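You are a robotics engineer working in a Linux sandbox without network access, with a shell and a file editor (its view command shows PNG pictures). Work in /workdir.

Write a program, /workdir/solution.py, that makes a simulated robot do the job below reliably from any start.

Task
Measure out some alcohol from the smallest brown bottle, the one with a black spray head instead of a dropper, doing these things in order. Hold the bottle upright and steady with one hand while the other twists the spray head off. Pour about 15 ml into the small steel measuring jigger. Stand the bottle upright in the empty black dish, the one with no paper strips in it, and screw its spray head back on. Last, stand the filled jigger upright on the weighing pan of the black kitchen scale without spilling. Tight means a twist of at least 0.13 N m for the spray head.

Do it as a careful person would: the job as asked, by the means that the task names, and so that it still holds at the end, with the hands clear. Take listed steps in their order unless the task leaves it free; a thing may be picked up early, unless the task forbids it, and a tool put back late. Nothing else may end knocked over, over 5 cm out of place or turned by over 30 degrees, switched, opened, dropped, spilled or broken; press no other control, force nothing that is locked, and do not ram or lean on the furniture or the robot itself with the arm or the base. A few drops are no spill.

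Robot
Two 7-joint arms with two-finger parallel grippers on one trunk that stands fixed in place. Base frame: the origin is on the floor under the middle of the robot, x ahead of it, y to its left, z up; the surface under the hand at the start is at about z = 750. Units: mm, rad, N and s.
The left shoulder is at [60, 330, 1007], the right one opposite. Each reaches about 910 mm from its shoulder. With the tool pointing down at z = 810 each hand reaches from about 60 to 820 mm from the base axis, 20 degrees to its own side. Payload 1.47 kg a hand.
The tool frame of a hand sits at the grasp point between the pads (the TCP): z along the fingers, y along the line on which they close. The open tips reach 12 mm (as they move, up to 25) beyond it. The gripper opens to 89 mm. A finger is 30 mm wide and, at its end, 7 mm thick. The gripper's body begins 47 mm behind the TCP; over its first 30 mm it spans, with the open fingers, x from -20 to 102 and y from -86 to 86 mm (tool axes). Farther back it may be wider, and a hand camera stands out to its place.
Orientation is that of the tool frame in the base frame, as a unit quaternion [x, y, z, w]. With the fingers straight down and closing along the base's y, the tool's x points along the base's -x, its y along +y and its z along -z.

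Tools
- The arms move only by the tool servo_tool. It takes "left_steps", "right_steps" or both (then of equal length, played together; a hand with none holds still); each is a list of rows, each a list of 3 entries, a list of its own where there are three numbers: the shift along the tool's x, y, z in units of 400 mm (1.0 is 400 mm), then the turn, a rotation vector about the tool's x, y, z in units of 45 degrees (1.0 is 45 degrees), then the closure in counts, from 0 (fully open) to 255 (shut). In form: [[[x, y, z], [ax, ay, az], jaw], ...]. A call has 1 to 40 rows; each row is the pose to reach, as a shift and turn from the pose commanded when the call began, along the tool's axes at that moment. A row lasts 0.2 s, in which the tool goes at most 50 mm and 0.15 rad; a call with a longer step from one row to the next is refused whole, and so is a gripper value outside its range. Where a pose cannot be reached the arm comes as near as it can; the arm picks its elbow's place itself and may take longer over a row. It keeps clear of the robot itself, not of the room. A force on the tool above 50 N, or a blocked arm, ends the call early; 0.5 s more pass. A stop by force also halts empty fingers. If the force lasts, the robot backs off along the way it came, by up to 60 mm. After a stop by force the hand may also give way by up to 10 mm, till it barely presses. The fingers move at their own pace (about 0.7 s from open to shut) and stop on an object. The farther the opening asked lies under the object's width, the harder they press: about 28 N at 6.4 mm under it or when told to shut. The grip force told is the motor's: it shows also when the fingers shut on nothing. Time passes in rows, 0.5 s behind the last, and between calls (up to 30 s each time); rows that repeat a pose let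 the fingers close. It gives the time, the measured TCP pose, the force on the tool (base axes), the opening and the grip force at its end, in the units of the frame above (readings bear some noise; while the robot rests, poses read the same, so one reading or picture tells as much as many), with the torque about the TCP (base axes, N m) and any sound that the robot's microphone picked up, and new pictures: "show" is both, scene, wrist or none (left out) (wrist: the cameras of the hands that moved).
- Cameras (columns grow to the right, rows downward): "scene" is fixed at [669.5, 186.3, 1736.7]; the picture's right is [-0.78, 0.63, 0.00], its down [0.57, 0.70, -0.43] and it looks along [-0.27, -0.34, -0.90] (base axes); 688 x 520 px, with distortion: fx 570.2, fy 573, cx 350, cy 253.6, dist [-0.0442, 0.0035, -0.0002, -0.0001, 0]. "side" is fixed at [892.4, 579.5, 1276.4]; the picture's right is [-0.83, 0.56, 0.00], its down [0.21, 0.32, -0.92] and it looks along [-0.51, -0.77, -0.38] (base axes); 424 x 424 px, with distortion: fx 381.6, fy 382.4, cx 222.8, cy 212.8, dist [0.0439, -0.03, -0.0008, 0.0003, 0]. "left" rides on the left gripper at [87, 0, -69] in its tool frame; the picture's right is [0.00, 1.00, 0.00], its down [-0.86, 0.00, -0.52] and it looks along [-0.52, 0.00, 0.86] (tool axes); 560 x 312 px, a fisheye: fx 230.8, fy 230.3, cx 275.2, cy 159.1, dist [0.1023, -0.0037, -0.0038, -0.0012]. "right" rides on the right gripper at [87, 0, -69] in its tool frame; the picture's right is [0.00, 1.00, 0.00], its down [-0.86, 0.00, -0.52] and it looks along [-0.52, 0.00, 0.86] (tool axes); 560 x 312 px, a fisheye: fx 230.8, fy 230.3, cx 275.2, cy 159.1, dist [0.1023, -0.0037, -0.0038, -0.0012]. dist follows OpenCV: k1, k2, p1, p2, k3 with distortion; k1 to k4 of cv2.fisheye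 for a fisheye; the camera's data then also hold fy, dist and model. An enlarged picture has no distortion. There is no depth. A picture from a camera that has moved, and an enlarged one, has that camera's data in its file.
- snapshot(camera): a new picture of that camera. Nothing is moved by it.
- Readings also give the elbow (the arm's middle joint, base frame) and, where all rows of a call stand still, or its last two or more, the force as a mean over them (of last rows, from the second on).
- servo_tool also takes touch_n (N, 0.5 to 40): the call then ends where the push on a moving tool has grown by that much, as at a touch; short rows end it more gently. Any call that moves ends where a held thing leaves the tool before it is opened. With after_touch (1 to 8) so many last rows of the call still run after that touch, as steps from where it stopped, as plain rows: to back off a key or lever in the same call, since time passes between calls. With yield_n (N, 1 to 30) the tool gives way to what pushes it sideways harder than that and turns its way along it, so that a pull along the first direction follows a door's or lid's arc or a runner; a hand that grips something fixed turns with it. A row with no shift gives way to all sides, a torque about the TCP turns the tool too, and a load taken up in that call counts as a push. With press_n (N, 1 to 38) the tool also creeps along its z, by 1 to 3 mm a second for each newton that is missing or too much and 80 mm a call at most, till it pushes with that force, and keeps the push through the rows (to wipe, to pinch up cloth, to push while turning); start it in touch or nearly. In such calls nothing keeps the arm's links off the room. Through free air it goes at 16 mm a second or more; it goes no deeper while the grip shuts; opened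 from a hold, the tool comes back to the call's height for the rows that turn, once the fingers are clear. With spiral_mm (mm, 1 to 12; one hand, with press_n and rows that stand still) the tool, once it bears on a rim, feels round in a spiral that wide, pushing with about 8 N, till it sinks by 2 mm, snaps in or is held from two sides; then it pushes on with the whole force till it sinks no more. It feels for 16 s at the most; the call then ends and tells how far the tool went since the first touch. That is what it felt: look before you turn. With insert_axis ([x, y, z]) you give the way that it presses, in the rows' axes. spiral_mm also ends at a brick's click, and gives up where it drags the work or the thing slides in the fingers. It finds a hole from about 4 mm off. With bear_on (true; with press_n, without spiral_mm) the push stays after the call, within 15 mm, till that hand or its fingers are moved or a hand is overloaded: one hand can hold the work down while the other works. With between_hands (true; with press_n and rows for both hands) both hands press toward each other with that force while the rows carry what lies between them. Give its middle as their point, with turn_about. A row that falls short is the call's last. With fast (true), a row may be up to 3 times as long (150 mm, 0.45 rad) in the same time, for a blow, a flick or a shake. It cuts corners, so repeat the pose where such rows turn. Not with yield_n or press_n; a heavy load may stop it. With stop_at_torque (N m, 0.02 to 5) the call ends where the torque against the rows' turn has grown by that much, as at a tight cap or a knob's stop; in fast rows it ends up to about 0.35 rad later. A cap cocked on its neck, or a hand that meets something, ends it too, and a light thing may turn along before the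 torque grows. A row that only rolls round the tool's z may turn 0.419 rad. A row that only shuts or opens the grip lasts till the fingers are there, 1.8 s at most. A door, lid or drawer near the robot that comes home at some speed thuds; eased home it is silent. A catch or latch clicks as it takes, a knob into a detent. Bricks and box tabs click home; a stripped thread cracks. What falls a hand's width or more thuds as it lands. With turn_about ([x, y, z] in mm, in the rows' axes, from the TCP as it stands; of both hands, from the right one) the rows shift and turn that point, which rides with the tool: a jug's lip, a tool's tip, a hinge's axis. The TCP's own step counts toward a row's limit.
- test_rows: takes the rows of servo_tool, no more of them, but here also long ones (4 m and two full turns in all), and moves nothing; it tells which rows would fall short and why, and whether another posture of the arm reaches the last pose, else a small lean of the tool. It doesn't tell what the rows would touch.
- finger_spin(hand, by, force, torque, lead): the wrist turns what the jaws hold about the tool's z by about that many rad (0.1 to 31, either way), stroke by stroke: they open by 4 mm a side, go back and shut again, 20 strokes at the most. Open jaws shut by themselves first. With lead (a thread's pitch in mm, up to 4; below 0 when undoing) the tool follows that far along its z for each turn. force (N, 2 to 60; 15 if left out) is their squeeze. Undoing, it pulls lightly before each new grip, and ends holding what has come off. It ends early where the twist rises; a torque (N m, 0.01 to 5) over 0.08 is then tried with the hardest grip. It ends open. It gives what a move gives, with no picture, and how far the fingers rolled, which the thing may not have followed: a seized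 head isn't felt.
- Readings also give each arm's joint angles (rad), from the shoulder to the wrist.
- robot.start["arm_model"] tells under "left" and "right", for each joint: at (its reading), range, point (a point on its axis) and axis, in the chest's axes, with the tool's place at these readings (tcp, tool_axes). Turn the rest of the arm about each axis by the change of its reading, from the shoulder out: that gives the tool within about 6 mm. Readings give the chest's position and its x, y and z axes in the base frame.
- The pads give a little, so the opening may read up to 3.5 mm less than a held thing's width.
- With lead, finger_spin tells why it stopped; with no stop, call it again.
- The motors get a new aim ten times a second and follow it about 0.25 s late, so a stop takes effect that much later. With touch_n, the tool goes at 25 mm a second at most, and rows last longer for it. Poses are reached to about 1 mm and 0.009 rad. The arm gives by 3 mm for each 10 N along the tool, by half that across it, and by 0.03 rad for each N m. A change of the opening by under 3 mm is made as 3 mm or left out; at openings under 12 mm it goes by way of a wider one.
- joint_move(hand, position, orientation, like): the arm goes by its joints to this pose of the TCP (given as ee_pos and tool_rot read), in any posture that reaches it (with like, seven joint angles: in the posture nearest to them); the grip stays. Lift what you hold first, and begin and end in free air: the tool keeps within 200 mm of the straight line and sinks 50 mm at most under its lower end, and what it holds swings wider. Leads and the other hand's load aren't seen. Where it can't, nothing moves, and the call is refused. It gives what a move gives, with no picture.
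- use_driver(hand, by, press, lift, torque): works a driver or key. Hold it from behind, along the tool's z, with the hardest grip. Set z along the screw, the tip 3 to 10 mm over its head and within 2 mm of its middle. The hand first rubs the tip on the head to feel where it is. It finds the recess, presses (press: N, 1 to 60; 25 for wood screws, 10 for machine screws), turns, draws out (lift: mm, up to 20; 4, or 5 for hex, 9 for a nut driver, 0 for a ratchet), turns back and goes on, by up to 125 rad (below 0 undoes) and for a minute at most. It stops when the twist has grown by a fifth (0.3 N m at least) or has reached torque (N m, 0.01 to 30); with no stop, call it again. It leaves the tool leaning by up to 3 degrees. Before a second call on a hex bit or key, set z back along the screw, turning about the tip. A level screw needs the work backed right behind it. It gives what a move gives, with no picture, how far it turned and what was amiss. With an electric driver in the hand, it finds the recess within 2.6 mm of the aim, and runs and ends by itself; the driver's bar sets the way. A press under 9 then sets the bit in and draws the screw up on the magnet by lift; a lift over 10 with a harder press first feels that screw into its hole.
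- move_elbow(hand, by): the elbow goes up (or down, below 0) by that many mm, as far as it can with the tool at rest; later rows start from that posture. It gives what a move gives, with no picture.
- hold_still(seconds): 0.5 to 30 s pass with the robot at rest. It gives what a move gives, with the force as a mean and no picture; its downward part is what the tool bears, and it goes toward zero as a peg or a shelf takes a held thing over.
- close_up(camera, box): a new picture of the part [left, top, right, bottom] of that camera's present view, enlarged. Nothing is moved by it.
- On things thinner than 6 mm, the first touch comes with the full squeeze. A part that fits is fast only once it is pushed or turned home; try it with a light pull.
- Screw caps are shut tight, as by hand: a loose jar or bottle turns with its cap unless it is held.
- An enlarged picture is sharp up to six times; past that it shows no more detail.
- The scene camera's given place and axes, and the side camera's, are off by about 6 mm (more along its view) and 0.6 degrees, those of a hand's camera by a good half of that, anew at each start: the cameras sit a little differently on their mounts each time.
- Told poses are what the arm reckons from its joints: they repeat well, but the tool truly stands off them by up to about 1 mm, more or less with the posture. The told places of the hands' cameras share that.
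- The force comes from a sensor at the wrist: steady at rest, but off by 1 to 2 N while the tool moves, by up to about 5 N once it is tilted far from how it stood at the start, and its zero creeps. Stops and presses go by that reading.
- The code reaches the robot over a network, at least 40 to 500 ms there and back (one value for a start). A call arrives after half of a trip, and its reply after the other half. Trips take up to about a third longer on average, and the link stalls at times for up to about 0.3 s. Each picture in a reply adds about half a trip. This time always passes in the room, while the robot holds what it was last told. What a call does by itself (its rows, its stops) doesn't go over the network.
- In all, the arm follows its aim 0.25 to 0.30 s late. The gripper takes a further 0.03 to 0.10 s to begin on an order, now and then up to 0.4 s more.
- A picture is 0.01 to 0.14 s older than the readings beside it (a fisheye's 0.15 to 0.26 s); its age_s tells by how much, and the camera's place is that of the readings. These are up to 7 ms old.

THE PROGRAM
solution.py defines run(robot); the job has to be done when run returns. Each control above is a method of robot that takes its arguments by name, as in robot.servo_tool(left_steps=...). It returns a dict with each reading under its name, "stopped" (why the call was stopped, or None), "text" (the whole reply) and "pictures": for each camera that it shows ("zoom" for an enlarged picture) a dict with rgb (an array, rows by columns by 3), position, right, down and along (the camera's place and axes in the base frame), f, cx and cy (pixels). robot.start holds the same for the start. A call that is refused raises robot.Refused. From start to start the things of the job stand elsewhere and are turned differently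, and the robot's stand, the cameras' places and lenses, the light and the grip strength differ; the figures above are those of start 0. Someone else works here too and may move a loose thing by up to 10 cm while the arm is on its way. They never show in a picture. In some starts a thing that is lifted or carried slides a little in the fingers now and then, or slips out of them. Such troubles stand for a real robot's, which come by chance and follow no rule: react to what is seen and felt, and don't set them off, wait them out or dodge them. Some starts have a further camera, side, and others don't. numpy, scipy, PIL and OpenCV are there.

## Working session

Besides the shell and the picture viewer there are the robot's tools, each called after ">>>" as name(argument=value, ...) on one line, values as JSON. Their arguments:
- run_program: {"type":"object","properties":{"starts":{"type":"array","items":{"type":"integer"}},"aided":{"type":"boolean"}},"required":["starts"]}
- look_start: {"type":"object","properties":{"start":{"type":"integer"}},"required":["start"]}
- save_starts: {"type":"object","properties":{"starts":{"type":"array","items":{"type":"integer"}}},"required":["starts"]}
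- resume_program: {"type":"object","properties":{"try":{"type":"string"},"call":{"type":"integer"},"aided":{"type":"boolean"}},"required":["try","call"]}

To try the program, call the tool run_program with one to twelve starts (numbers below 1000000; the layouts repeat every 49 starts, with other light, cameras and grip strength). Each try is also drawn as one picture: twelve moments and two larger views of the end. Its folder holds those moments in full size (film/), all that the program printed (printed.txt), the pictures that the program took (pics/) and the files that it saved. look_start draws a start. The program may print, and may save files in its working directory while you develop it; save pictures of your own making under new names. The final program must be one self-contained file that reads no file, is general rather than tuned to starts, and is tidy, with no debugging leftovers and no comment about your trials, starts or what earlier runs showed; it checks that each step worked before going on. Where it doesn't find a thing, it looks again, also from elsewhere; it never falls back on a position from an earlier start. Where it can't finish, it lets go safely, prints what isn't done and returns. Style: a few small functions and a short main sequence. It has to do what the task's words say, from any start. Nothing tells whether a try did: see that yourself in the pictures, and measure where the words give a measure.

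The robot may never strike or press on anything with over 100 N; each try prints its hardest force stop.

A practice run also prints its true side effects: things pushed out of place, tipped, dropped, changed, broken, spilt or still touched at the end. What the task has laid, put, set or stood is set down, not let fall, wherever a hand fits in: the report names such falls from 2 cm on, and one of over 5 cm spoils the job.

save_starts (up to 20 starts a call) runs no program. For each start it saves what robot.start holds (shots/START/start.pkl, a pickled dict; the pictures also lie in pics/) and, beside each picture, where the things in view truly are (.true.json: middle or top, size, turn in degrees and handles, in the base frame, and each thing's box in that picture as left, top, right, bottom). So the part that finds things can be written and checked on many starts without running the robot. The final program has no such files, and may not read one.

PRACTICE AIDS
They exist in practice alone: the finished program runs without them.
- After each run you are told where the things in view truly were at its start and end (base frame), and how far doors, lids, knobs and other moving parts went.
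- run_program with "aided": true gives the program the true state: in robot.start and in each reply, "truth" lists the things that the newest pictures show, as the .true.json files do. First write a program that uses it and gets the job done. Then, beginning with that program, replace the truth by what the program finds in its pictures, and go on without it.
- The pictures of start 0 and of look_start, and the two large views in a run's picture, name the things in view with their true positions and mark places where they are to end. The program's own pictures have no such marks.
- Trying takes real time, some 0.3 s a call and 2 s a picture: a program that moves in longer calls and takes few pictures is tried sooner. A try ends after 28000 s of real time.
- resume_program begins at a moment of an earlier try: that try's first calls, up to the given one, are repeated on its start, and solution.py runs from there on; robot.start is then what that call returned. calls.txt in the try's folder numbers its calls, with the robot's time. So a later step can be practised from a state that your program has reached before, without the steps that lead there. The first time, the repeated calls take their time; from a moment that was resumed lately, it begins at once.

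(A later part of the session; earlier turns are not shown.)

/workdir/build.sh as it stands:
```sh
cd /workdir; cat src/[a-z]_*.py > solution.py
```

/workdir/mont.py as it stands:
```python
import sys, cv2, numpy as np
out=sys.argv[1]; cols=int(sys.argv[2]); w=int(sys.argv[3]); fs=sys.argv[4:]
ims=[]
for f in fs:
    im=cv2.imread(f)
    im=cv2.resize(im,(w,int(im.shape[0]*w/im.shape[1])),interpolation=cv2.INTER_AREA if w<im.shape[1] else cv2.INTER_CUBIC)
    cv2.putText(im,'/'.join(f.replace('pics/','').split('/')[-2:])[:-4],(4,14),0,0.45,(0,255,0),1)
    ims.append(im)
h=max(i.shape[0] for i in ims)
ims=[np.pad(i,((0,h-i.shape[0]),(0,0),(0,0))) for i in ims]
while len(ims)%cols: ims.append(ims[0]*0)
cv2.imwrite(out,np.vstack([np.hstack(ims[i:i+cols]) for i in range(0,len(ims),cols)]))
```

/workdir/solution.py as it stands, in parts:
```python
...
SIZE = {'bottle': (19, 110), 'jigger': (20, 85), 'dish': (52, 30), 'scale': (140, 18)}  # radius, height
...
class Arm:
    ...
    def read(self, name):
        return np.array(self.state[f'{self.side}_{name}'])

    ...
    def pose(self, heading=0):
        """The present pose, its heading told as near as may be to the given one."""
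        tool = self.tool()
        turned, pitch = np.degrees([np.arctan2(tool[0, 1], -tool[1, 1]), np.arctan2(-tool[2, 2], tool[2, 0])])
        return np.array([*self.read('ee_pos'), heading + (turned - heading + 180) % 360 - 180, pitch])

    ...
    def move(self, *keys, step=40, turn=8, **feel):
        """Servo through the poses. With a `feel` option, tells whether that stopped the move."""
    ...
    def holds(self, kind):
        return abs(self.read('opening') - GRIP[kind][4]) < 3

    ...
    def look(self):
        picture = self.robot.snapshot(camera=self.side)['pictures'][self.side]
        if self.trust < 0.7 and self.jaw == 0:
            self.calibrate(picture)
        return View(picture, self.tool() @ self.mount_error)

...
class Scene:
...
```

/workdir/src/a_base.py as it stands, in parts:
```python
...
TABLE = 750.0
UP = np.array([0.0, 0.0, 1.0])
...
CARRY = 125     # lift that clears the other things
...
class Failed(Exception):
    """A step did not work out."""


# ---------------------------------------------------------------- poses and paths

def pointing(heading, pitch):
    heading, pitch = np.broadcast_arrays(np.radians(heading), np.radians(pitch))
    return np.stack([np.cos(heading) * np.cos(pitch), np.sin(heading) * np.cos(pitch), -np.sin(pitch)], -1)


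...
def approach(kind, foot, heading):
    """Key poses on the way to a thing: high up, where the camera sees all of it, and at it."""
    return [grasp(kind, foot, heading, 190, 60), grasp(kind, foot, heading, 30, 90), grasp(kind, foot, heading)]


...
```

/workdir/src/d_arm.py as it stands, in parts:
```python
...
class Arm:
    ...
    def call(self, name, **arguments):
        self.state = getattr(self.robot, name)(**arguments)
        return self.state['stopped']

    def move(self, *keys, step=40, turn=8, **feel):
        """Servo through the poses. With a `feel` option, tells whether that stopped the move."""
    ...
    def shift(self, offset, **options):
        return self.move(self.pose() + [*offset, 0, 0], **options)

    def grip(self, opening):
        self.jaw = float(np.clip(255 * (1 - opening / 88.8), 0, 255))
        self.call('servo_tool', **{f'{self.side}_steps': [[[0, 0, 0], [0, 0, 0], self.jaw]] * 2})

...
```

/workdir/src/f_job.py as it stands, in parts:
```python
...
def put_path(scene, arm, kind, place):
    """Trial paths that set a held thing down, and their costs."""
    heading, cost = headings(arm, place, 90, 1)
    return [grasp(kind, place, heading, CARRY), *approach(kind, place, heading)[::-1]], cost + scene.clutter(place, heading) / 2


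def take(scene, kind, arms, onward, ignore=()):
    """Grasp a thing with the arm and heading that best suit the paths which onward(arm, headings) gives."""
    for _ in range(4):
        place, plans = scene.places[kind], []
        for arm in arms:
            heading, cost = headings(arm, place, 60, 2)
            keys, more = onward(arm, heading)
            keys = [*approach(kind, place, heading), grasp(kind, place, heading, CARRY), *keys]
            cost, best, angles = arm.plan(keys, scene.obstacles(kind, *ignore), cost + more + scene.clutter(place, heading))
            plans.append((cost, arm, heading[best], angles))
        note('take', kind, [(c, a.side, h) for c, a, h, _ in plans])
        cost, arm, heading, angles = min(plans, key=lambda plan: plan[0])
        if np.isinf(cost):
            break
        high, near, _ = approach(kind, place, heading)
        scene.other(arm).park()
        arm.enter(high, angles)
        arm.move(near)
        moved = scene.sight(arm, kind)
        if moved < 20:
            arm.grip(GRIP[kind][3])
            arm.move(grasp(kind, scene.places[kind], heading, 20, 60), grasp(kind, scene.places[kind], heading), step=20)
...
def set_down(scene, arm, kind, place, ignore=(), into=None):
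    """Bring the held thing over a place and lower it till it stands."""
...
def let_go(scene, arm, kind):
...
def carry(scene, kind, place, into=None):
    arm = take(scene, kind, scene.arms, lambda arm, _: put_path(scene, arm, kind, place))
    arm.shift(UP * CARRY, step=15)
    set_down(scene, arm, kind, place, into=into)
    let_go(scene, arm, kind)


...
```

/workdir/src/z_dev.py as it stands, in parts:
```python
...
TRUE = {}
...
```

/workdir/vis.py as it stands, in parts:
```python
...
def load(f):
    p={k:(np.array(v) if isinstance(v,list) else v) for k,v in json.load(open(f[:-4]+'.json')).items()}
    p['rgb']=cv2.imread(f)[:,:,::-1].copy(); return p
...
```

```bash
cd /workdir && cut -c1-230 runs/016_start0/log.txt
```

```text
1 3.6 l joint [ 449.9  190.2 1099.8    0.    75.2] F [-0.3  0.1  0. ] Tz -0.01 w 88.8 q [-0.9 -0.8  0.9  2.1  0.7  1.4 -0.2]  
2 None l snaps 
3 5.8 l servo [ 540.5  190.5 1030.9    0.2   35. ] F [-0.4  0.4 -0.2] Tz -0.05 w 88.8 q [-0.9 -0.8  1.3  2.5  1.5  0.2 -0.7]  
4 None l snaps 
5 10.4 r joint [ 449.5 -190.3 1100.     0.1   74.7] F [-0.2 -0.4  0.3] Tz 0.02 w 88.8 q [ 0.9 -0.5 -0.4  2.1 -0.3  1.2  0.6]  
6 None r snaps 
7 12.4 r servo [ 540.2 -189.8 1029.6    0.    35.3] F [-1.3  0.   0.5] Tz -0.01 w 88.8 q [ 0.5 -0.3 -0.2  2.5 -1.5  0.3  1.6]   head[725, -194, 760, 0, -50]
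8 None r snaps 
# search bottle ((0.60 [ 726. -194.  750.    0.]) (0.26 [848. 206. 750.   0.]) (0.26 [ 458. -152.  750.    0.])) | true [725, -194, 750, 0, -50]
# search jigger ((0.58 [ 770. -116.  750.    0.]) (0.30 [838. 206. 750.   0.]) (0.27 [ 760. -248.  750.    0.])) | true [768, -117, 750, 0, 130]
# search dish ((0.71 [ 429. -165.  750.    0.]) (0.33 [837. 228. 750.   0.]) (0.25 [ 699. -459.  750.    0.])) | true [425, -166, 750, 0, -12]
# search scale ((0.66 [372.  84. 750.   0.]) (0.37 [858. -78. 750.  42.]) (0.31 [906. 276. 750.   0.])) | true [370, 80, 750, 0, -90]
# take jigger ((0.65 left -33.27) (0.52 right -26.96)) | true [768, -117, 750, 0, 130]
9 32.1 l joint [ 400.7  519.3 1099.5  -40.2   65. ] F [-0.3 -0.2  0.2] Tz 0.01 w 88.8 q [-1.2 -0.4  0.4  2.1  0.6  1.5 -1.7]  
10 34.2 r joint [ 720.   -90.4 1008.1  -27.2   30. ] F [-1.2 -0.5  0.7] Tz 0.12 w 88.8 q [ 0.   0.6  0.7  1.6 -1.6  1.1  1.8]  
11 35.8 r servo [696.4 -78.  863.7 -27.   29.9] F [-1.2 -0.8  0.7] Tz 0.15 w 88.8 q [ 0.1  0.7  0.6  1.7 -1.8  1.1  2.2]  
12 None r snaps 
13 None r close 
# sight jigger 0.78 0.46 [ 766.  -117.5  750.     0. ] | true [768, -117, 750, 0, 130]
14 37.8 r servo [696.6 -78.3 863.9 -27.   29.9] F [-1.  -0.8  0.6] Tz 0.14 w 60.0 q [ 0.1  0.7  0.6  1.7 -1.8  1.1  2.2]  
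15 39.8 r servo [ 761.8 -115.2  788.4  -27.    29.9] F [-1.  -0.6  0.6] Tz 0.11 w 60.0 q [ 0.1  1.   0.5  1.5 -1.9  1.   2.2]  
16 41.3 r servo [ 761.9 -115.6  788.5  -26.6   29.9] F [-1.  -0.8  0.7] Tz 0.13 w 30.4 q [ 0.1  1.   0.5  1.5 -1.9  1.   2.2]   jigger[768, -118, 750, 0, 131]
17 44.0 r servo [ 762.6 -115.6  913.6  -26.6   29.9] F [-1.  -0.4  0.2] Tz 0.11 w 30.4 q [ 0.1  0.8  0.6  1.5 -1.7  1.   2. ]   jigger[768, -119, 875, 0, 131]
# put jigger [560. -70. 750.   0.] 0.18 -5.52 | true [768, -119, 875, 0, 131]
18 46.8 r servo [555.3 -69.6 913.6  -5.8  29.9] F [-1.2 -0.5 -0.1] Tz 0.07 w 30.4 q [-0.   0.2  0.7  2.3 -1.9  0.8  2.3]   jigger[562, -71, 875, 0, 152]
19 48.5 r servo [555.5 -69.2 848.2  -5.3  30. ] F [-1.1 -0.3 -0.3] Tz 0.04 w 30.4 q [ 0.   0.4  0.7  2.3 -2.1  0.9  2.4]   jigger[562, -70, 810, 0, 152]
20 50.1 r servo [556.  -70.2 800.4  -5.2  30.2] F [-1.3 -0.6  0.1] Tz 0.08 w 30.4 q [ 0.   0.5  0.6  2.3 -2.2  1.   2.5]   jigger[562, -71, 762, 0, 152]
21 52.6 r servo [555.8 -69.3 788.7  -5.9  30. ] F [-1.3 -0.7  0.8] Tz 0.1 w 30.4 q [ 0.1  0.6  0.6  2.3 -2.2  1.   2.5] stopped in row 9 (right hand): the force on the tool changed by as muc  jigger[562, -70, 750, 0, 152]
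22 54.1 r servo [555.7 -69.2 788.7  -5.9  30. ] F [-1.4 -0.6  0.9] Tz 0.09 w 60.5 q [ 0.1  0.6  0.6  2.3 -2.2  1.   2.5]  
23 56.2 r servo [477.9 -62.5 862.9  -5.7  30. ] F [-1.1 -0.5  0.4] Tz 0.07 w 60.5 q [ 0.1  0.2  0.8  2.5 -1.9  0.9  2.5]  
24 57.6 r servo [478.  -62.5 862.9  -5.9  30. ] F [-1.1 -0.6  0.4] Tz 0.09 w 88.8 q [ 0.1  0.2  0.8  2.5 -1.9  0.9  2.5]  
25 None r snaps 
26 None r close 
# sight jigger 0.74 0.44 [560.  -70.5 750.    0. ] | true [562, -70, 750, 0, 152]
27 59.9 r servo [ 504.3  -63.7 1009.7   -5.7   29.9] F [-1.2 -0.3  0.1] Tz 0.04 w 88.8 q [ 0.  -0.2  0.7  2.4 -1.4  0.6  2. ]  
# take bottle ((1.10 left 5.01) (0.57 right 36.14)) | true [725, -194, 750, 0, -50]
28 65.1 r joint [ 672.3 -232.6  997.6   36.3   15. ] F [-1.3 -0.7  0. ] Tz -0.06 w 88.8 q [-1.2  1.1  1.5  2.3  0.2 -0.4 -1.4]  
29 66.8 r servo [ 650.1 -249.9  845.2   35.9   15.1] F [-1.  -0.6  0.4] Tz -0.03 w 88.8 q [-1.3  1.5  1.3  2.4 -0.  -0.5 -1.6]  
30 None r snaps 
31 None r close 
# sight bottle 0.80 0.56 [ 724.  -195.5  750.     0. ] | true [725, -194, 750, 0, -50]
32 68.7 r servo [ 650.  -249.7  845.5   36.1   15. ] F [-1.1 -0.4  0.4] Tz -0.06 w 62.1 q [-1.3  1.5  1.3  2.4 -0.  -0.5 -1.6]  
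33 70.8 r servo [ 718.5 -200.3  792.    35.9   15.1] F [-1.3 -0.8  0.3] Tz -0.04 w 62.1 q [-1.   1.7  1.3  2.  -0.1 -0.5 -1.6]  
34 72.3 r servo [ 718.4 -200.3  792.    35.9   15.1] F [-1.3 -1.1  0.1] Tz -0.03 w 37.3 q [-1.   1.7  1.3  2.  -0.1 -0.5 -1.6]   bottle[726, -195, 750, 0, -50] head[726, -195, 760, 0, -50]
35 74.4 r servo [ 717.6 -200.4  896.1   36.    15. ] F [-1.2 -0.4  0.3] Tz -0.07 w 0.0 q [-1.   1.4  1.4  2.1  0.1 -0.5 -1.5] stopped in row 8 (right hand): the held thing left the tool; the comma  bottle[730, -205, 750, 1, -46] h
# FAILED the right hand could not go where it should
```

```bash
cd /workdir && tail -2 runs/016_start0/log.txt; ls runs/016_start0 runs/016_start0/film; tail -5 runs/016_start0/calls.txt; python mont.py v/a.png 4 400 runs/016_start0/pics/*zoom.png
```

```text
35 74.4 r servo [ 717.6 -200.4  896.1   36.    15. ] F [-1.2 -0.4  0.3] Tz -0.07 w 0.0 q [-1.   1.4  1.4  2.1  0.1 -0.5 -1.5] stopped in row 8 (right hand): the held thing left the tool; the comma  bottle[730, -205, 750, 1, -46] head[730, -205, 760, 1, -46]
# FAILED the right hand could not go where it should
runs/016_start0:
calls.txt
film
film.png
log.txt
pics
printed.txt
solution.py

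runs/016_start0/film:
00_0s.png
01_6s.png
02_12s.png
03_32s.png
04_38s.png
05_44s.png
06_44s.png
07_50s.png
08_56s.png
09_65s.png
10_71s.png
11_74s.png
31 67.1 s close_up
32 68.7 s servo_tool
33 70.8 s servo_tool
34 72.3 s servo_tool
35 74.4 s servo_tool
```

View /workdir/v/a.png

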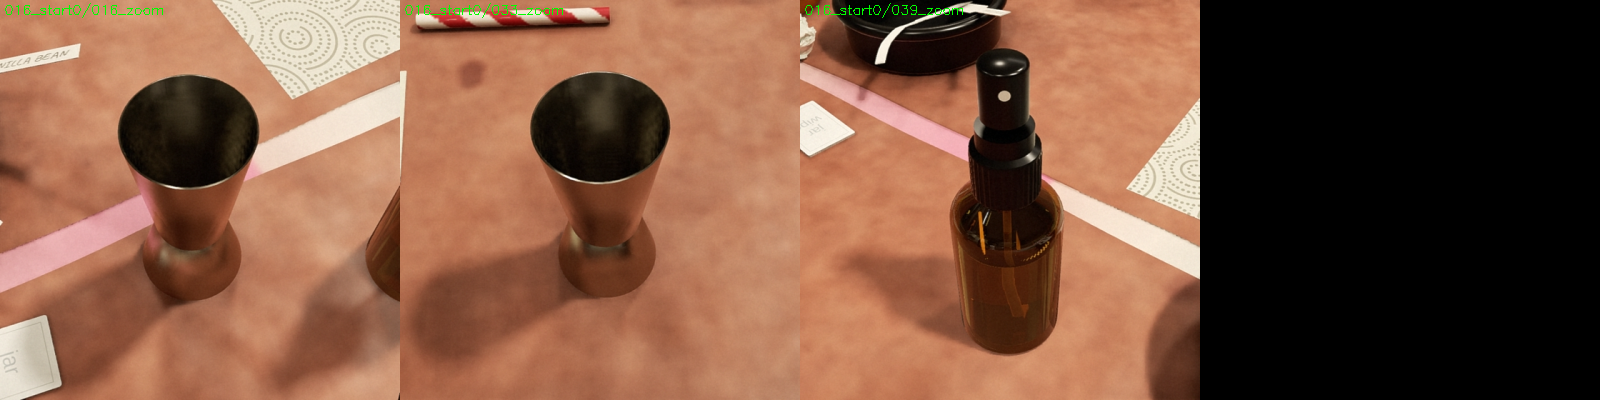

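```bash
cd /workdir && cat > src/y_exp.txt <<'EOF'
def resumed(robot):
    import pickle
    old = pickle.load(open('/workdir/shots/%d/start.pkl' % START, 'rb'))
    now, robot.start = robot.start, old
    scene = Scene(robot)
    for a in scene.arms:
        a.state = now; a.jaw = 255 if a.read('gripper_force') > 5 else float(np.clip(255 * (1 - a.read('opening') / 88.8), 0, 255))
    for k, v in TRUE.items():
        if k in SIZE: scene.places[k] = np.array([v[0], v[1], v[2], 0.])
    return scene
EOF
cat > exp.sh <<'EOF'
cd /workdir; cat src/[a-y]_*.py src/y_exp.txt body.py src/z_dev.py > solution.py
EOF
cat > body.py <<'EOF'
START=0
def run(robot):
    scene=resumed(robot); a=scene.arms[1]
    for i in range(14):
        p=a.pose(); a.move(p+[0,0,10,0,0],step=15,fast=False)
        if not a.holds('bottle'): break
    a.look(); robot.snapshot(camera='side')
    print(a.state['text'])
EOF
sh exp.sh
```

```text
(no output)
```

>>> resume_program(try="016_start0", call=34, aided=true)

```text
start 0: the program ran to its end; ended at 80 s after 8 calls; force stops 0; side effects: spray/cap is still touched; picture: runs/017_start0/film.png
truly, at the start (base frame, mm): spray bottle middle [725.0, -194.0, 790.0], turned -50.0 degrees; jigger middle [768.0, -117.0, 793.0], turned 130.0 degrees; empty dish middle [425.0, -166.0, 765.0], turned -12.0 degrees; kitchen scale pan top [388.0, 80.0, 768.0], turned -90.0 degrees; kitchen scale middle [370.0, 80.0, 759.0], turned -90.0 degrees; kitchen scale tare button middle [284.0, 25.0, 769.0], slid to -0.0 (shut 0.0, open 2.0); spray button middle [725.0, -194.0, 854.0], slid to -0.0 (shut 0.0, open 4.0)
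truly, at the end (base frame, mm): spray bottle middle [724.0, -195.0, 790.0], turned -46.0 degrees; jigger middle [562.0, -70.0, 793.0], turned 152.0 degrees; empty dish middle [425.0, -166.0, 765.0], turned -12.0 degrees; kitchen scale pan top [388.0, 80.0, 768.0], turned -90.0 degrees; spray button middle [725.0, -195.0, 855.0], slid to -0.0 (shut 0.0, open 4.0); spray head middle [724.0, -195.0, 802.0], turned -46.0 degrees; dish with the black cherry strip middle [768.0, -311.0, 765.0], turned -90.0 degrees; scent strip middle [733.0, -349.0, 783.0], turned -120.0 degrees; scent strip middle [762.0, -353.0, 779.0], turned -100.0 degrees; scent strip middle [789.0, -327.0, 755.0], turned -112.0 degrees; scent strip middle [775.0, -355.0, 780.0], turned -97.0 degrees; paper straw middle [695.0, -34.0, 754.0], turned -92.0 degrees; wipe sachet middle [759.0, -33.0, 751.0], turned 172.0 degrees; paper towel middle [894.0, -251.0, 750.0], its own corners [[965.0, -186.0, 750.0], [817.0, -194.0, 750.0], [824.0, -316.0, 750.0], [971.0, -308.0, 750.0]], 100% lying open; scent strip middle [871.0, -59.0, 781.0], turned -121.0 degrees; scent strip middle [853.0, -33.0, 770.0], turned -157.0 degrees
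truly, parts that move: kitchen scale tare button slides from 0 (shut) to 2 (open) mm: -0 at the start, -0 to -0 on the way, -0 at the end; spray button slides from 0 (shut) to 4 (open) mm: -0 at the start, -0 to -0 on the way, -0 at the end
t: 79.1
left_ee_pos: [400.5, 519.5, 1099.8]
left_tool_rot: [0.917, -0.334, 0.203, 0.076]
left_ft_force: [-0.2, 0.1, 0.1]
left_wrist_torque: [-0.01, -0.02, 0.01]
left_opening: 88.8
left_gripper_force: 0.1
left_joint angles: [-1.232, -0.41, 0.368, 2.089, 0.583, 1.471, -1.662]
left_elbow: [53.9, 256.0, 1295.0]
right_ee_pos: [718.2, -200.2, 852.3]
right_tool_rot: [0.754, 0.246, 0.579, -0.188]
right_ft_force: [-1.4, -0.4, 0.7]
right_wrist_torque: [0.07, -0.03, -0.06]
right_opening: 21.2
right_gripper_force: 27.6
right_joint angles: [-0.974, 1.546, 1.325, 2.087, 0.031, -0.478, -1.583]
right_elbow: [267.1, -544.0, 1002.0]
right joints allow a turn about the tool's z of: [5.76, -4.887]
chest position: [-0.0, 0.1, 1007.1]
chest axes: [[1.0, 0.0, 0.0], [0.0, 1.0, 0.0], [0.0, 0.0, 1.0]]
stopped in row 2 (right hand): the held thing left the tool; the commanded pose is now the measured one
```

```bash
cd /workdir && cut -c1-260 runs/017_start0/log.txt
```

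```text
1 73.6 r servo [ 717.6 -199.8  802.    35.9   15.1] F [-1.5 -0.2 -0.7] Tz -0.12 w 37.3 q [-1.   1.7  1.3  2.  -0.1 -0.5 -1.6]   bottle[725, -194, 760, 0, -50] head[725, -194, 771, 0, -50]
2 74.7 r servo [ 718.  -200.4  812.1   35.9   15.1] F [-1.3 -0.3 -1. ] Tz -0.1 w 37.3 q [-1.   1.6  1.3  2.  -0.1 -0.5 -1.6]   bottle[725, -195, 770, 0, -50] head[725, -195, 780, 0, -50]
3 75.8 r servo [ 717.8 -200.1  822.3   35.9   15.1] F [-1.2 -0.4 -0.8] Tz -0.08 w 37.3 q [-1.   1.6  1.3  2.1 -0.1 -0.5 -1.6]   bottle[725, -195, 780, 0, -50] head[725, -195, 791, 0, -50]
4 76.8 r servo [ 718.1 -200.2  831.9   35.9   15.2] F [-1.1 -0.5 -1. ] Tz -0.05 w 37.3 q [-1.   1.6  1.3  2.1 -0.  -0.5 -1.5]   bottle[725, -195, 790, 1, -50] head[726, -195, 800, 1, -50]
5 77.9 r servo [ 718.  -200.3  841.8   35.9   15.1] F [-1.4 -0.7 -0.7] Tz -0.07 w 37.3 q [-1.   1.6  1.3  2.1  0.  -0.5 -1.6]   bottle[726, -195, 800, 0, -50] head[726, -195, 810, 0, -50]
6 79.1 r servo [ 718.2 -200.2  852.3   36.1   15. ] F [-1.4 -0.4  0.7] Tz -0.06 w 21.2 q [-1.   1.5  1.3  2.1  0.  -0.5 -1.6] stopped in row 2 (right hand): the held thing left the tool; the comma  bottle[724, -195, 750, 1, -46] head[724, -195, 760, 1, -46]
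7 None r snaps 
8 None s snaps 
```

```bash
cd /workdir
python - <<'EOF'
import re
p='/workdir/src/a_base.py'; s=open(p).read()
s=s.replace('''    """A step did not work out."""
''','''    """A step did not work out."""


class Slipped(Failed):
    """What a hand held has slipped out of it."""
''')
open(p,'w').write(s)
p='/workdir/src/d_arm.py'; s=open(p).read()
s=s.replace('''        self.state = getattr(self.robot, name)(**arguments)
''','''        self.state = getattr(self.robot, name)(**arguments)
        if 'left the tool' in (self.state['stopped'] or ''):
            raise Slipped(f'the {self.side} hand lost what it held')
''')
open(p,'w').write(s)
p='/workdir/src/f_job.py'; s=open(p).read()
s=s.replace('''    arm = take(scene, kind, scene.arms, lambda arm, _: put_path(scene, arm, kind, place))
    arm.shift(UP * CARRY, step=15)
    set_down(scene, arm, kind, place, into=into)
    let_go(scene, arm, kind)
''','''    for _ in range(4):
        arm = take(scene, kind, scene.arms, lambda arm, _: put_path(scene, arm, kind, place))
        try:
            arm.shift(UP * CARRY, step=8)
            set_down(scene, arm, kind, place, into=into)
            return let_go(scene, arm, kind)
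        except Slipped:
            arm.grip(90)
            scene.places[kind] = np.array([*arm.pose()[:2], TABLE, 0])
            arm.shift(UP * 40 - 90 * pointing(arm.pose()[3], 0))
            arm.move(approach(kind, scene.places[kind], arm.pose()[3])[0])
''')
open(p,'w').write(s)
EOF
sh build.sh
```

```text
(no output)
```

>>> run_program(starts=[0], aided=true)

```text
start 0: the program ran to its end; ended at 308 s after 194 calls; force stops 0; side effects: none; picture: runs/018_start0/film.png
truly, at the start (base frame, mm): spray bottle middle [725.0, -194.0, 790.0], turned -50.0 degrees; jigger middle [768.0, -117.0, 793.0], turned 130.0 degrees; empty dish middle [425.0, -166.0, 765.0], turned -12.0 degrees; kitchen scale pan top [388.0, 80.0, 768.0], turned -90.0 degrees; kitchen scale middle [370.0, 80.0, 759.0], turned -90.0 degrees; kitchen scale tare button middle [284.0, 25.0, 769.0], slid to -0.0 (shut 0.0, open 2.0); spray button middle [725.0, -194.0, 854.0], slid to -0.0 (shut 0.0, open 4.0)
truly, at the end (base frame, mm): spray bottle middle [428.0, -166.0, 795.0], turned -73.0 degrees; jigger middle [386.0, 82.0, 811.0], turned 163.0 degrees; empty dish middle [425.0, -166.0, 765.0], turned -12.0 degrees; kitchen scale pan top [388.0, 80.0, 768.0], turned -90.0 degrees; ink pad middle [560.0, 625.0, 758.0], turned -90.0 degrees; metal sheet middle [629.0, -538.0, 751.0], turned -93.0 degrees; used glove middle [591.0, 348.0, 764.0]; spray button middle [428.0, -166.0, 862.0], slid to -0.0 (shut 0.0, open 4.0); candle jar middle [689.0, -451.0, 798.0], turned -20.0 degrees; spray head middle [428.0, -166.0, 809.0], turned -12.0 degrees; scent menu middle [620.0, 347.0, 751.0], turned -88.0 degrees
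truly, parts that move: kitchen scale tare button slides from 0 (shut) to 2 (open) mm: -0 at the start, -0 to -0 on the way, -0 at the end; spray button slides from 0 (shut) to 4 (open) mm: -0 at the start, -0 to -0 on the way, -0 at the end; dial turns from 0 (shut) to 355 (open) degrees: 0 at the start, 0 to 0 on the way, 0 at the end
```

```bash
cd /workdir && cat > lg.py <<'EOF'
import sys,re,glob
d=sorted(glob.glob('/workdir/runs/%03d_*'%int(sys.argv[1].split('_')[0])+(('t'+sys.argv[1].split('_')[1]) if '_' in sys.argv[1] else '')))[0]
a,b=(int(sys.argv[2]),int(sys.argv[3])) if len(sys.argv)>3 else (0,9999)
n=0
for l in open(d+'/log.txt'):
    if l[0]!='#': n=int(l.split()[0])
    if not a<=n<=b: continue
    l=l.rstrip()
    if 'None' in l[:12] and '[' not in l: continue
    if 'q' not in sys.argv: l=re.sub(r' q \[.*?\]','',l)
    l=re.sub(r'stopped in row \d+ \(\w+ hand\): (.{0,22})[^\[]*?(  |$)',r'STOP \1 ',l)
    print(re.sub(r' +',' ',l).replace('[ ','[').replace(', ',',').replace('servo ',''))
EOF
python lg.py 18 35 999
```

```text
35 82.4 r [717.9 -200.4 917.2 36.1 15.1] F [-1.8 -1. -1. ] Tz -0.05 w 37.3 bottle[726,-194,875,0,-50] head[726,-194,886,0,-50]
# put bottle [590. -200. 750. 0.] 0.13 59.40 | true [726,-194,875,0,-50]
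36 84.5 r [586. -207.2 917.2 59.5 15. ] F [-1.4 -0.5 -0.8] Tz -0.16 w 37.3 bottle[591,-198,875,0,-26] head[591,-198,885,0,-26]
37 86.2 r [586.5 -206.6 851.7 59.4 15.1] F [-1.1 -0.5 -0.7] Tz -0.11 w 37.3 bottle[591,-198,810,0,-26] head[591,-198,820,0,-26]
38 87.9 r [585.2 -206.5 803.5 59.4 15.1] F [-1.3 -0.1 -0.9] Tz -0.18 w 37.3 bottle[590,-198,761,0,-26] head[590,-198,772,0,-26]
39 90.2 r [586.6 -206.2 791.9 59.5 14.7] F [-1.1 -0.9 0.5] Tz -0.07 w 37.3 STOP the force on the tool bottle[591,-198,750,1,-26] head[591,-198,760,1,-26]
40 91.7 r [586.6 -206.2 791.9 59.5 14.7] F [-1. -0.8 0.3] Tz -0.07 w 62.3 bottle[592,-198,750,0,-26] head[592,-198,760,0,-26]
41 93.8 r [541.4 -281.7 845.5 59.4 15.1] F [-1.3 -0.3 0.3] Tz -0.16 w 62.3
42 95.1 r [541.5 -281.6 845.4 59.4 15.1] F [-1.3 -0.2 0.3] Tz -0.17 w 88.8
# sight bottle 0.87 0.55 [592. -199. 750. 0.] | true [592,-198,750,0,-26]
45 97.1 r [557.3 -256.6 997.9 59.4 15.2] F [-1.2 -0.4 -0.1] Tz -0.13 w 88.8
# take bottle ((0.67 left 14.16)) | true [592,-198,750,0,-26]
46 100.3 r joint [400.4 -520.3 1100.5 39.8 65. ] F [-0.4 -0.4 0.1] Tz 0.0 w 88.8
47 106.0 l joint [528.5 -215.1 996.8 14.2 14.9] F [-1. 0.4 -0.5] Tz -0.09 w 88.8
48 108.5 l [499.4 -221.9 846.9 14.1 14.9] F [-0.9 0.5 -0.4] Tz -0.12 w 88.8
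# sight bottle 0.84 0.61 [592.5 -197.5 750. 0. ] | true [592,-198,750,0,-26]
51 110.2 l [499.4 -221.9 846.7 14.1 14.9] F [-1.1 0.6 -0.3] Tz -0.13 w 62.1
52 112.3 l [585.6 -199.1 791.6 14.2 14.9] F [-1.1 0.4 -0.3] Tz -0.1 w 62.1
53 113.8 l [585.4 -199.3 792. 14.1 14.9] F [-0.9 -0.1 -0.4] Tz -0.07 w 36.3 bottle[592,-198,750,0,-27] head[592,-198,760,0,-27]
55 116.3 r joint [592.5 -197.5 992.8 14.4 90.1] F [-0.3 -0.4 0.1] Tz 0.0 w 88.8
56 117.7 r [592.4 -197.1 898. 13.8 89.7] F [-0.3 -0.6 0.3] Tz 0.01 w 88.8
# twister sees bottle 0.29 [590.5 -201.5 750. 0. ] | true [592,-198,750,0,-27]
58 119.4 r [592.4 -197.4 898.3 13.8 89.7] F [0. -0.7 0.2] Tz 0.01 w 36.1
59 121.9 r [592.1 -197.6 842.7 -20.8 90.2] F [-0.2 -0.1 0. ] Tz 0.0 w 36.1
60 123.1 r [592.1 -197.8 842.8 -20.8 90.2] F [-0.4 -0.9 0.4] Tz 0.0 w 22.1
61 125.8 r [592.7 -197.6 843.6 49.1 90.4] F [-2.1 -2.2 0.8] Tz 0.01 w 22.1 head[592,-198,761,0,43]
62 127.1 r [593. -197. 843.9 49.2 89.9] F [0.1 -0.6 0.2] Tz 0.01 w 32.0 bottle[591,-199,750,0,-27] head[591,-198,761,0,43]
63 129.7 r [592.9 -197.4 843.3 -20.9 89.8] F [0. 0. 0.5] Tz 0.0 w 32.0 bottle[591,-198,750,0,-27]
64 131.0 r [592.9 -197.9 843.4 -20.9 89.8] F [-0.4 -1.7 0.7] Tz -0.01 w 22.1 bottle[592,-198,750,0,-27] head[592,-198,761,0,43]
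65 133.7 r [592. -197.8 844.3 49. 90. ] F [-0.2 -0.9 0.3] Tz -0.01 w 22.1 bottle[591,-198,750,0,-27] head[591,-198,762,0,113]
66 134.9 r [592. -197.8 844.3 49. 90. ] F [-0.3 -0.5 0.3] Tz 0.0 w 32.0
67 137.6 r [592.4 -197.5 844.6 -20.9 90.3] F [-0.6 -0.4 0.3] Tz 0.0 w 32.0
68 138.9 r [592.4 -198. 844.8 -20.9 90.3] F [-0.8 -2.3 0.7] Tz -0.01 w 22.1 bottle[592,-198,750,0,-27] head[592,-198,762,0,113]
69 141.6 r [593. -197.3 845.3 49.2 90.2] F [-2.9 -2.8 1.6] Tz 0.01 w 22.1 head[592,-198,762,0,-177]
70 142.8 r [592.6 -196.8 845. 49.2 89.7] F [-0.2 -0.4 0.6] Tz 0.0 w 32.0 bottle[591,-198,750,0,-27] head[591,-198,762,0,-177]
71 145.5 r [592.4 -197.2 845.1 -21. 90.1] F [-0.1 -0.5 0.2] Tz 0.0 w 32.0
72 146.9 r [592.4 -197.7 845. -21. 90.1] F [-0.4 -2.1 0.5] Tz 0.0 w 21.6 bottle[592,-198,750,0,-27] head[592,-198,762,0,-177]
73 149.6 r [592.1 -197.7 845.8 49. 90. ] F [-2.1 -2.3 1.1] Tz 0.0 w 21.6 head[592,-198,763,0,-107]
74 150.9 r [592.9 -197. 845.7 49. 90. ] F [-0.1 -0.4 -0.1] Tz 0.01 w 31.5 bottle[591,-198,750,0,-27] head[591,-198,763,0,-107]
75 153.6 r [591.8 -197.2 846.4 -21. 90. ] F [-0.2 -0.3 0.5] Tz 0.01 w 31.5
76 155.1 r [591.8 -197.5 846.4 -21. 90. ] F [-0.5 -2. 0.7] Tz 0.0 w 22.1 bottle[592,-198,750,0,-27] head[592,-198,763,0,-107]
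77 157.8 r [592.4 -197.8 847.1 49.3 90.3] F [-2.1 -2.2 3.8] Tz -0.01 w 22.1 head[592,-198,763,0,-36]
78 159.2 r [592.2 -197.8 847.1 49.2 90.5] F [-1.1 -1.3 -0.3] Tz 0.01 w 22.1 STOP the force on the tool 
79 160.4 r [592.8 -197.1 846.9 49.2 90. ] F [-0.2 -0.5 0.3] Tz 0.0 w 32.0
80 163.1 r [593.1 -197.6 846.8 -21.1 89.8] F [-0.3 -0.4 0.9] Tz 0.0 w 32.0
81 164.4 r [592.4 -198.1 846.9 -21.1 89.8] F [0. -0.3 0.8] Tz 0.01 w 22.1
82 167.0 r [592.8 -197.5 847. 49.3 90.2] F [-0.5 -0.6 0.5] Tz 0.0 w 22.1 head[592,-198,763,1,34]
83 169.7 r [592.8 -197.8 859.4 49.2 90.3] F [-0.2 -0.7 0.6] Tz 0.01 w 22.1 head[592,-198,776,1,34]
84 171.6 r [592.9 -197.3 872.7 14.4 90. ] F [-0.4 -0.2 0.3] Tz 0.0 w 22.1 head[592,-198,789,0,-1]
85 173.8 r [592.8 -197.5 933.2 14. 89.9] F [-0.3 -0.4 0.1] Tz 0.0 w 22.1 head[592,-198,850,0,-1]
88 175.5 r [591.9 -196.8 993.3 14. 89.9] F [-0.5 -0.3 0.4] Tz 0.01 w 22.1 head[591,-197,910,0,-1]
89 177.8 r joint [399.9 -519.9 1099.9 40. 65.2] F [-0.6 -0.1 0.5] Tz -0.03 w 22.1 head[413,-509,1018,25,21]
90 180.4 l [585.4 -198.8 916.9 14.1 15.2] F [-1.1 0.5 -1.4] Tz -0.11 w 36.3 bottle[592,-198,875,0,-27]
91 182.5 l [544.4 -74.1 922.1 14.2 15.2] F [-1.2 0.5 -1.5] Tz -0.13 w 36.3 bottle[551,-73,880,0,-27]
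93 185.5 l [521.1 -80.4 901. 14. 65. ] F [-0.7 0.3 -1.1] Tz -0.02 w 36.3 bottle[524,-80,849,50,-40]
# sight jigger 0.61 0.35 [558. -71.5 750. 0. ] | true [559,-71,750,0,156]
96 187.6 l [521.5 -81. 870.1 14.1 70.7] F [-0.5 0.5 -1.1] Tz -0.03 w 36.3 bottle[524,-81,819,56,-43]
97 None l close bottle[524,-80,819,56,-43]
# level 0.97 [558. -70.8 751.6] 30.00 0.88
# pour 56.00 0.00
98 188.9 l [520.7 -80.8 869.8 14.1 72.7] F [-0.6 0.7 -0.9] Tz -0.03 w 36.3 bottle[523,-80,819,58,-44]
# level 0.97 [558. -71.2 752.4] 30.00 0.88
# pour 57.50 0.00
100 190.2 l [520.8 -80.7 867.2 14. 73.8] F [-0.4 0.4 -1. ] Tz -0.02 w 36.3 bottle[523,-80,817,59,-45]
# level 0.97 [558.3 -71.2 752.6] 30.00 0.85
# pour 59.00 0.00
102 191.6 l [521.1 -80.9 865.9 14.5 75.5] F [-0.4 0.6 -1.1] Tz -0.02 w 36.3 bottle[523,-81,817,61,-46]
# level 0.97 [558.3 -70.9 752. ] 30.00 0.88
# pour 60.50 0.00
104 192.9 l [521.3 -80.9 865.5 14. 77. ] F [-0.4 0.7 -1. ] Tz -0.02 w 36.3 bottle[523,-81,817,62,-48]
# level 0.97 [558.3 -70.8 752.3] 30.00 0.88
# pour 62.00 0.00
106 194.3 l [520.7 -81.2 863.6 13.9 78.8] F [-0.3 0.6 -0.7] Tz -0.01 w 36.3 bottle[522,-81,816,64,-49]
# level 0.97 [558.6 -70.8 751.9] 30.00 0.89
# pour 63.50 0.00
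108 195.6 l [520.6 -81.2 862.2 14.4 79.5] F [-0.6 0.4 -0.8] Tz -0.01 w 36.3 bottle[522,-81,814,64,-49]
# level 0.97 [558.3 -71.5 752.3] 30.00 0.89
# pour 65.00 0.00
110 197.2 l [519.9 -80.1 862.4 13.9 81.9] F [-0.6 0.6 -0.8] Tz -0.02 w 36.3 bottle[521,-80,816,67,-52]
# level 0.97 [558.3 -71.5 752. ] 30.00 0.90
# pour 66.50 0.00
112 198.5 l [521.3 -81.1 861.1 14. 83.1] F [-0.3 0.7 -1. ] Tz -0.01 w 36.3 bottle[522,-81,815,68,-53]
# level 0.96 [558.3 -71.2 751.9] 30.00 0.88
# pour 68.00 0.00
114 199.8 l [520.2 -80.6 862.1 14. 84.1] F [-0.6 0.3 -1.1] Tz -0.01 w 36.3 bottle[521,-80,816,69,-54]
# level 0.96 [558.6 -70.9 752.5] 30.00 0.87
# pour 69.50 0.00
116 201.2 l [520.2 -80.9 860.7 14.3 86.4] F [-0.7 0.4 -0.9] Tz -0.01 w 36.3 bottle[521,-81,816,71,-55]
# level 0.97 [558.6 -71.2 752.2] 30.50 0.89
# pour 71.00 0.22
118 202.5 l [521.3 -81.6 860.6 14.1 87.3] F [-0.3 0.4 -1. ] Tz -0.01 w 36.3 bottle[522,-81,817,72,-57]
# level 0.97 [558.6 -70.9 751.9] 30.50 0.89
# pour 72.50 0.22
120 203.9 l [519.7 -80.6 861.3 14.3 88.9] F [-0.4 0.5 -1. ] Tz 0.0 w 36.3 bottle[520,-81,818,74,-58]
121 None l close bottle[520,-80,818,74,-58]
# level 0.97 [559. -70.8 752.7] 30.50 0.89
# pour 74.00 0.22
122 205.3 l [521.1 -80.7 860.2 14.1 90.4] F [-0.3 0.5 -0.9] Tz 0.0 w 36.3 bottle[522,-81,818,75,-60]
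123 None l close bottle[521,-81,818,75,-60]
# level 0.96 [558.7 -70.8 752.4] 30.00 0.48
# pour 75.50 0.00
124 206.7 l [521.2 -80.6 861.3 14.1 92.1] F [-0.5 0.4 -1. ] Tz 0.01 w 36.3 bottle[521,-81,820,77,-61]
# level 0.92 [558.9 -71.2 752.8] 30.50 0.40
# pour 77.00 0.22
126 208.0 l [520.9 -80.9 861.7 14.1 93.7] F [-0.4 0.8 -0.8] Tz 0.01 w 36.3 bottle[521,-81,821,79,-63]
# level 0.91 [559.3 -70.5 752.3] 33.50 0.34
# pour 78.50 1.57
128 209.3 l [521.1 -80.9 861.2 13.6 94.7] F [-0.5 0.4 -1. ] Tz 0.01 w 36.3 bottle[521,-81,821,80,-65]
# level 0.91 [559. -70.9 753. ] 38.50 0.71
# pour 80.00 4.03
130 210.9 l [521.6 -80.7 862.8 14.3 96.7] F [-0.6 0.6 -0.8] Tz 0.01 w 36.3 bottle[521,-81,824,82,-66]
# level 0.88 [559. -70.8 752.4] 40.50 0.27
# pour 81.50 5.09
132 212.2 l [521.9 -80.6 862.6 14.2 97.8] F [-0.5 0.6 -1. ] Tz 0.02 w 36.3 bottle[521,-81,825,83,-67]
133 None l close bottle[521,-81,824,83,-67]
# level 0.88 [559.2 -71.2 752.5] 45.00 0.61
# pour 83.00 7.64
134 213.5 l [521.7 -80.8 863.3 14.2 99.8] F [-0.5 0.7 -0.9] Tz 0.02 w 36.3 bottle[521,-81,827,85,-70]
# level 0.90 [559.3 -71.2 753. ] 48.50 0.59
# pour 84.50 9.79
136 214.9 l [522.4 -79.9 863.7 14.2 100.9] F [-0.3 0.6 -0.5] Tz 0.02 w 36.3 bottle[522,-80,828,86,-71]
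137 None l close bottle[521,-80,828,86,-71]
# level 0.88 [559.2 -71.2 752.8] 52.00 0.61
# pour 86.00 12.09
138 216.2 l [522. -80.9 863.8 13.7 102.6] F [-0.4 0.5 -0.9] Tz 0.02 w 36.3 bottle[521,-81,829,88,-73]
# level 0.77 [559.6 -70.9 753. ] 55.00 0.59
# pour 87.50 14.19
140 219.6 l [524. -79.5 879.5 14.2 60.1] F [-0.9 0.5 -1. ] Tz -0.05 w 36.3 bottle[528,-79,827,45,-37]
# level 0.82 [557.7 -70.8 752.9] 31.00 0.21
# poured 0.44
142 221.9 l [545.7 -75.2 913.1 14.3 14.8] F [-1.2 0.7 -1.3] Tz -0.14 w 36.3 bottle[552,-74,871,0,-27]
# put bottle [429. -165. 755. 0.] 0.12 -29.33 | true [552,-74,871,0,-27]
143 224.7 l [421.7 -159.5 921.4 -29.5 15.1] F [-1.3 0.7 -1. ] Tz 0.01 w 36.3 bottle[427,-164,880,0,-71]
144 226.2 l [397.4 -147.9 905. -29.5 15.1] F [-1. 0.4 -1. ] Tz 0.02 w 36.3 bottle[403,-152,863,0,-71]
# into dish 0 | true [425,-166,750,0,-12]
146 228.6 l [422.9 -161.3 858.1 -29.3 14.8] F [-1.2 0.3 -1.2] Tz 0.04 w 36.3 bottle[428,-165,816,0,-71]
# into dish 0 | true [425,-166,750,0,-12]
148 230.5 l [421.8 -161.2 808.8 -29.2 14.7] F [-1.2 0.6 -1. ] Tz 0.01 w 36.3 bottle[427,-165,767,0,-71]
149 232.8 l [422.1 -161.6 797. -29.3 15.3] F [-1.1 0.3 -0.3] Tz 0.03 w 36.3 STOP the force on the tool bottle[428,-166,755,0,-71]
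150 236.1 r joint [429.1 -164.8 998. -29.1 89.9] F [-0.4 -0.4 0.4] Tz 0.01 w 22.1 bottle[428,-165,755,0,-71] head[428,-164,915,0,-47]
151 237.4 r [428.7 -165.7 937.4 -29.5 89.9] F [-0.5 -0.1 0.6] Tz 0.0 w 22.1 bottle[428,-166,755,0,-71] head[428,-165,854,0,-47]
152 None l close head[428,-166,854,0,-47]
153 None r close head[428,-165,855,0,-47]
154 243.0 r [428.6 -164.2 873.8 -29.1 89.9] F [-0.7 -0.5 0.5] Tz 0.0 w 22.1 head[428,-164,791,0,-47]
155 244.9 r [429.3 -165.3 866.1 5.4 90.1] F [-0.5 -0.4 0.8] Tz 0.01 w 22.1 head[428,-166,783,0,-12]
156 246.9 r [429.6 -164.9 859.8 5.8 90.1] F [-0.6 -0.7 1.2] Tz 0.01 w 22.1 STOP the force on the tool head[429,-166,777,0,-12]
157 248.1 r [429.6 -164.9 859.8 5.8 90.1] F [-0.6 -0.5 1. ] Tz 0.02 w 32.0 head[423,-167,772,16,-9]
158 249.2 r [428.3 -165.7 850. 5.8 90.1] F [-0.2 -0.6 0.6] Tz 0.01 w 32.0
159 250.7 r [428.3 -165.5 850. 5.8 90.1] F [-0.6 0.1 0.5] Tz 0.01 w 22.1 head[423,-166,772,15,-9]
160 251.8 r [428.1 -165.2 850.1 0.7 90.1] F [-0.5 -0.5 0.6] Tz 0.01 w 22.1 STOP the torque grew by the bottle[427,-165,755,0,-73] head[423,-165,773,14,-11]
161 253.0 r [428.2 -165.2 850.1 0.7 90.1] F [-0.6 -0.6 0.6] Tz 0.01 w 44.9 head[423,-165,772,14,-12]
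163 254.9 r [427.9 -165.1 1000.6 0.6 90.1] F [-0.9 -0.7 0.2] Tz 0.0 w 44.9
164 256.4 r [428. -165.1 1000.5 0.6 90.1] F [-0.8 -0.6 0.4] Tz 0.0 w 88.8
165 259.4 r joint [400. -519.5 1099.6 39.8 65.1] F [-1.2 -0.2 0.3] Tz -0.05 w 88.8 head[424,-165,772,12,-12]
166 260.7 l [422.1 -161.3 797. -30. 15.3] F [-1.2 0.6 0.1] Tz 0.02 w 62.3 bottle[428,-166,755,0,-73] head[428,-166,768,0,-12]
167 262.8 l [346.3 -118.8 849.9 -29.1 15.3] F [-1.2 1. 0.1] Tz -0.03 w 62.3
168 264.2 l [346.7 -118.5 850.7 -29.1 15.3] F [-1. 0.8 -0.1] Tz -0.03 w 88.8
# sight bottle 0.69 0.56 [426. -164. 755. 0.] | true [428,-166,755,0,-73]
171 267.1 l [371.5 -132.6 1001.7 -29.1 14.8] F [-1. 0.8 -0.2] Tz -0.02 w 88.8
# take jigger ((0.92 left -7.18) (0.70 right 86.05)) | true [559,-71,750,0,156]
172 273.2 l joint [400.2 520.3 1099.3 -39.8 65. ] F [-0.4 0.7 0.1] Tz -0.01 w 88.8
173 276.7 r joint [554.2 -128.2 1008.9 86.2 30.1] F [-1. -0.5 0.7] Tz -0.14 w 88.8
174 278.4 r [552.4 -152.5 862.6 86. 29.8] F [-1.4 -0.6 0.7] Tz -0.18 w 88.8
# sight jigger 0.66 0.30 [560. -72. 750. 0.] | true [559,-71,750,0,156]
177 280.1 r [552.4 -152.5 862.8 85.8 29.9] F [-1.3 -0.5 0.6] Tz -0.16 w 59.6
178 282.1 r [559.2 -76.3 787.9 86.1 30.2] F [-1.2 -0.2 0.2] Tz -0.17 w 59.6
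179 283.6 r [559.4 -76.7 788.2 86. 30.2] F [-1. -0.7 0.3] Tz -0.14 w 30.4 jigger[560,-71,750,0,156]
180 287.7 r [559. -76.8 913.6 85.9 30.2] F [-1.5 -0.6 0.1] Tz -0.19 w 30.8 jigger[559,-71,870,3,158]
# put jigger [387. 84. 768. 0.] 0.35 93.74 | true [559,-71,870,3,158]
181 290.7 r [386.8 79.5 931.3 93.7 29.9] F [-1.1 -0.8 0. ] Tz -0.15 w 30.8 jigger[386,85,887,3,165]
182 292.1 r [389.4 53.2 921.3 93.7 29.9] F [-1.3 -0.5 -0.2] Tz -0.18 w 30.8 jigger[389,59,877,3,165]
183 None r snaps jigger[389,58,877,3,165]
# into scale 0 | true [370,80,750,0,-90]
184 294.0 r [386.9 80.1 866.1 94. 30. ] F [-1. -0.8 0. ] Tz -0.13 w 30.8 jigger[386,85,822,3,166]
# into scale 0 | true [370,80,750,0,-90]
186 295.8 r [387.6 79.6 818.9 93.4 30. ] F [-1.1 -0.5 0. ] Tz -0.15 w 30.8 jigger[387,85,775,3,165]
187 297.7 r [387.6 79.7 811.9 93.5 30. ] F [-1.2 -0.9 0.7] Tz -0.19 w 30.8 STOP the force on the tool jigger[387,85,768,3,165]
188 299.2 r [387.6 79.7 811.9 94. 30. ] F [-1. -0.9 0.3] Tz -0.13 w 60.0 jigger[386,82,768,0,163]
189 301.2 r [391.4 1.4 881.5 93.5 30.1] F [-1.2 -0.5 0.4] Tz -0.17 w 60.0
190 302.7 r [391.5 1.4 881.4 93.3 30.1] F [-1. -0.9 0.5] Tz -0.15 w 88.8
# sight jigger 0.47 0.23 [399. 6.5 768. 0. ] | true [386,82,768,0,163]
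193 304.8 r [390. 27.8 1026.6 93.5 30.1] F [-1.1 -0.8 0.5] Tz -0.15 w 88.8
194 307.9 r joint [400.6 -519.6 1100.1 40. 64.9] F [-0.8 -0.3 0.4] Tz -0.02 w 88.8
```

```bash
cd /workdir && python - <<'EOF'
import glob,re
fs=sorted(glob.glob('runs/018_start0/pics/*.png')); print([f.split('/')[-1][:-4] for f in fs])
EOF
python mont.py v/a.png 5 320 $(ls runs/018_start0/pics/*zoom.png | sed -n '5,9p;22,42p' | head -25)
```

```text
['000_left', '000_right', '000_scene', '000_side', '002_left', '005_left', '007_right', '010_right', '015_right', '016_zoom', '032_right', '033_zoom', '038_right', '039_zoom', '055_right', '056_zoom', '063_left', '064_zoom', '069_zoom', '072_zoom', '108_zoom', '109_zoom', '115_zoom', '117_left', '118_zoom', '121_zoom', '123_zoom', '125_zoom', '127_zoom', '129_zoom', '131_zoom', '133_zoom', '135_zoom', '138_zoom', '140_zoom', '142_zoom', '144_zoom', '146_zoom', '148_zoom', '150_zoom', '152_zoom', '155_zoom', '157_zoom', '159_zoom', '161_zoom', '163_zoom', '165_zoom', '167_zoom', '172_left', '174_left', '180_zoom', '181_zoom', '191_zoom', '199_left', '200_zoom', '206_right', '207_zoom', '215_right', '217_right', '223_right', '224_zoom']
```

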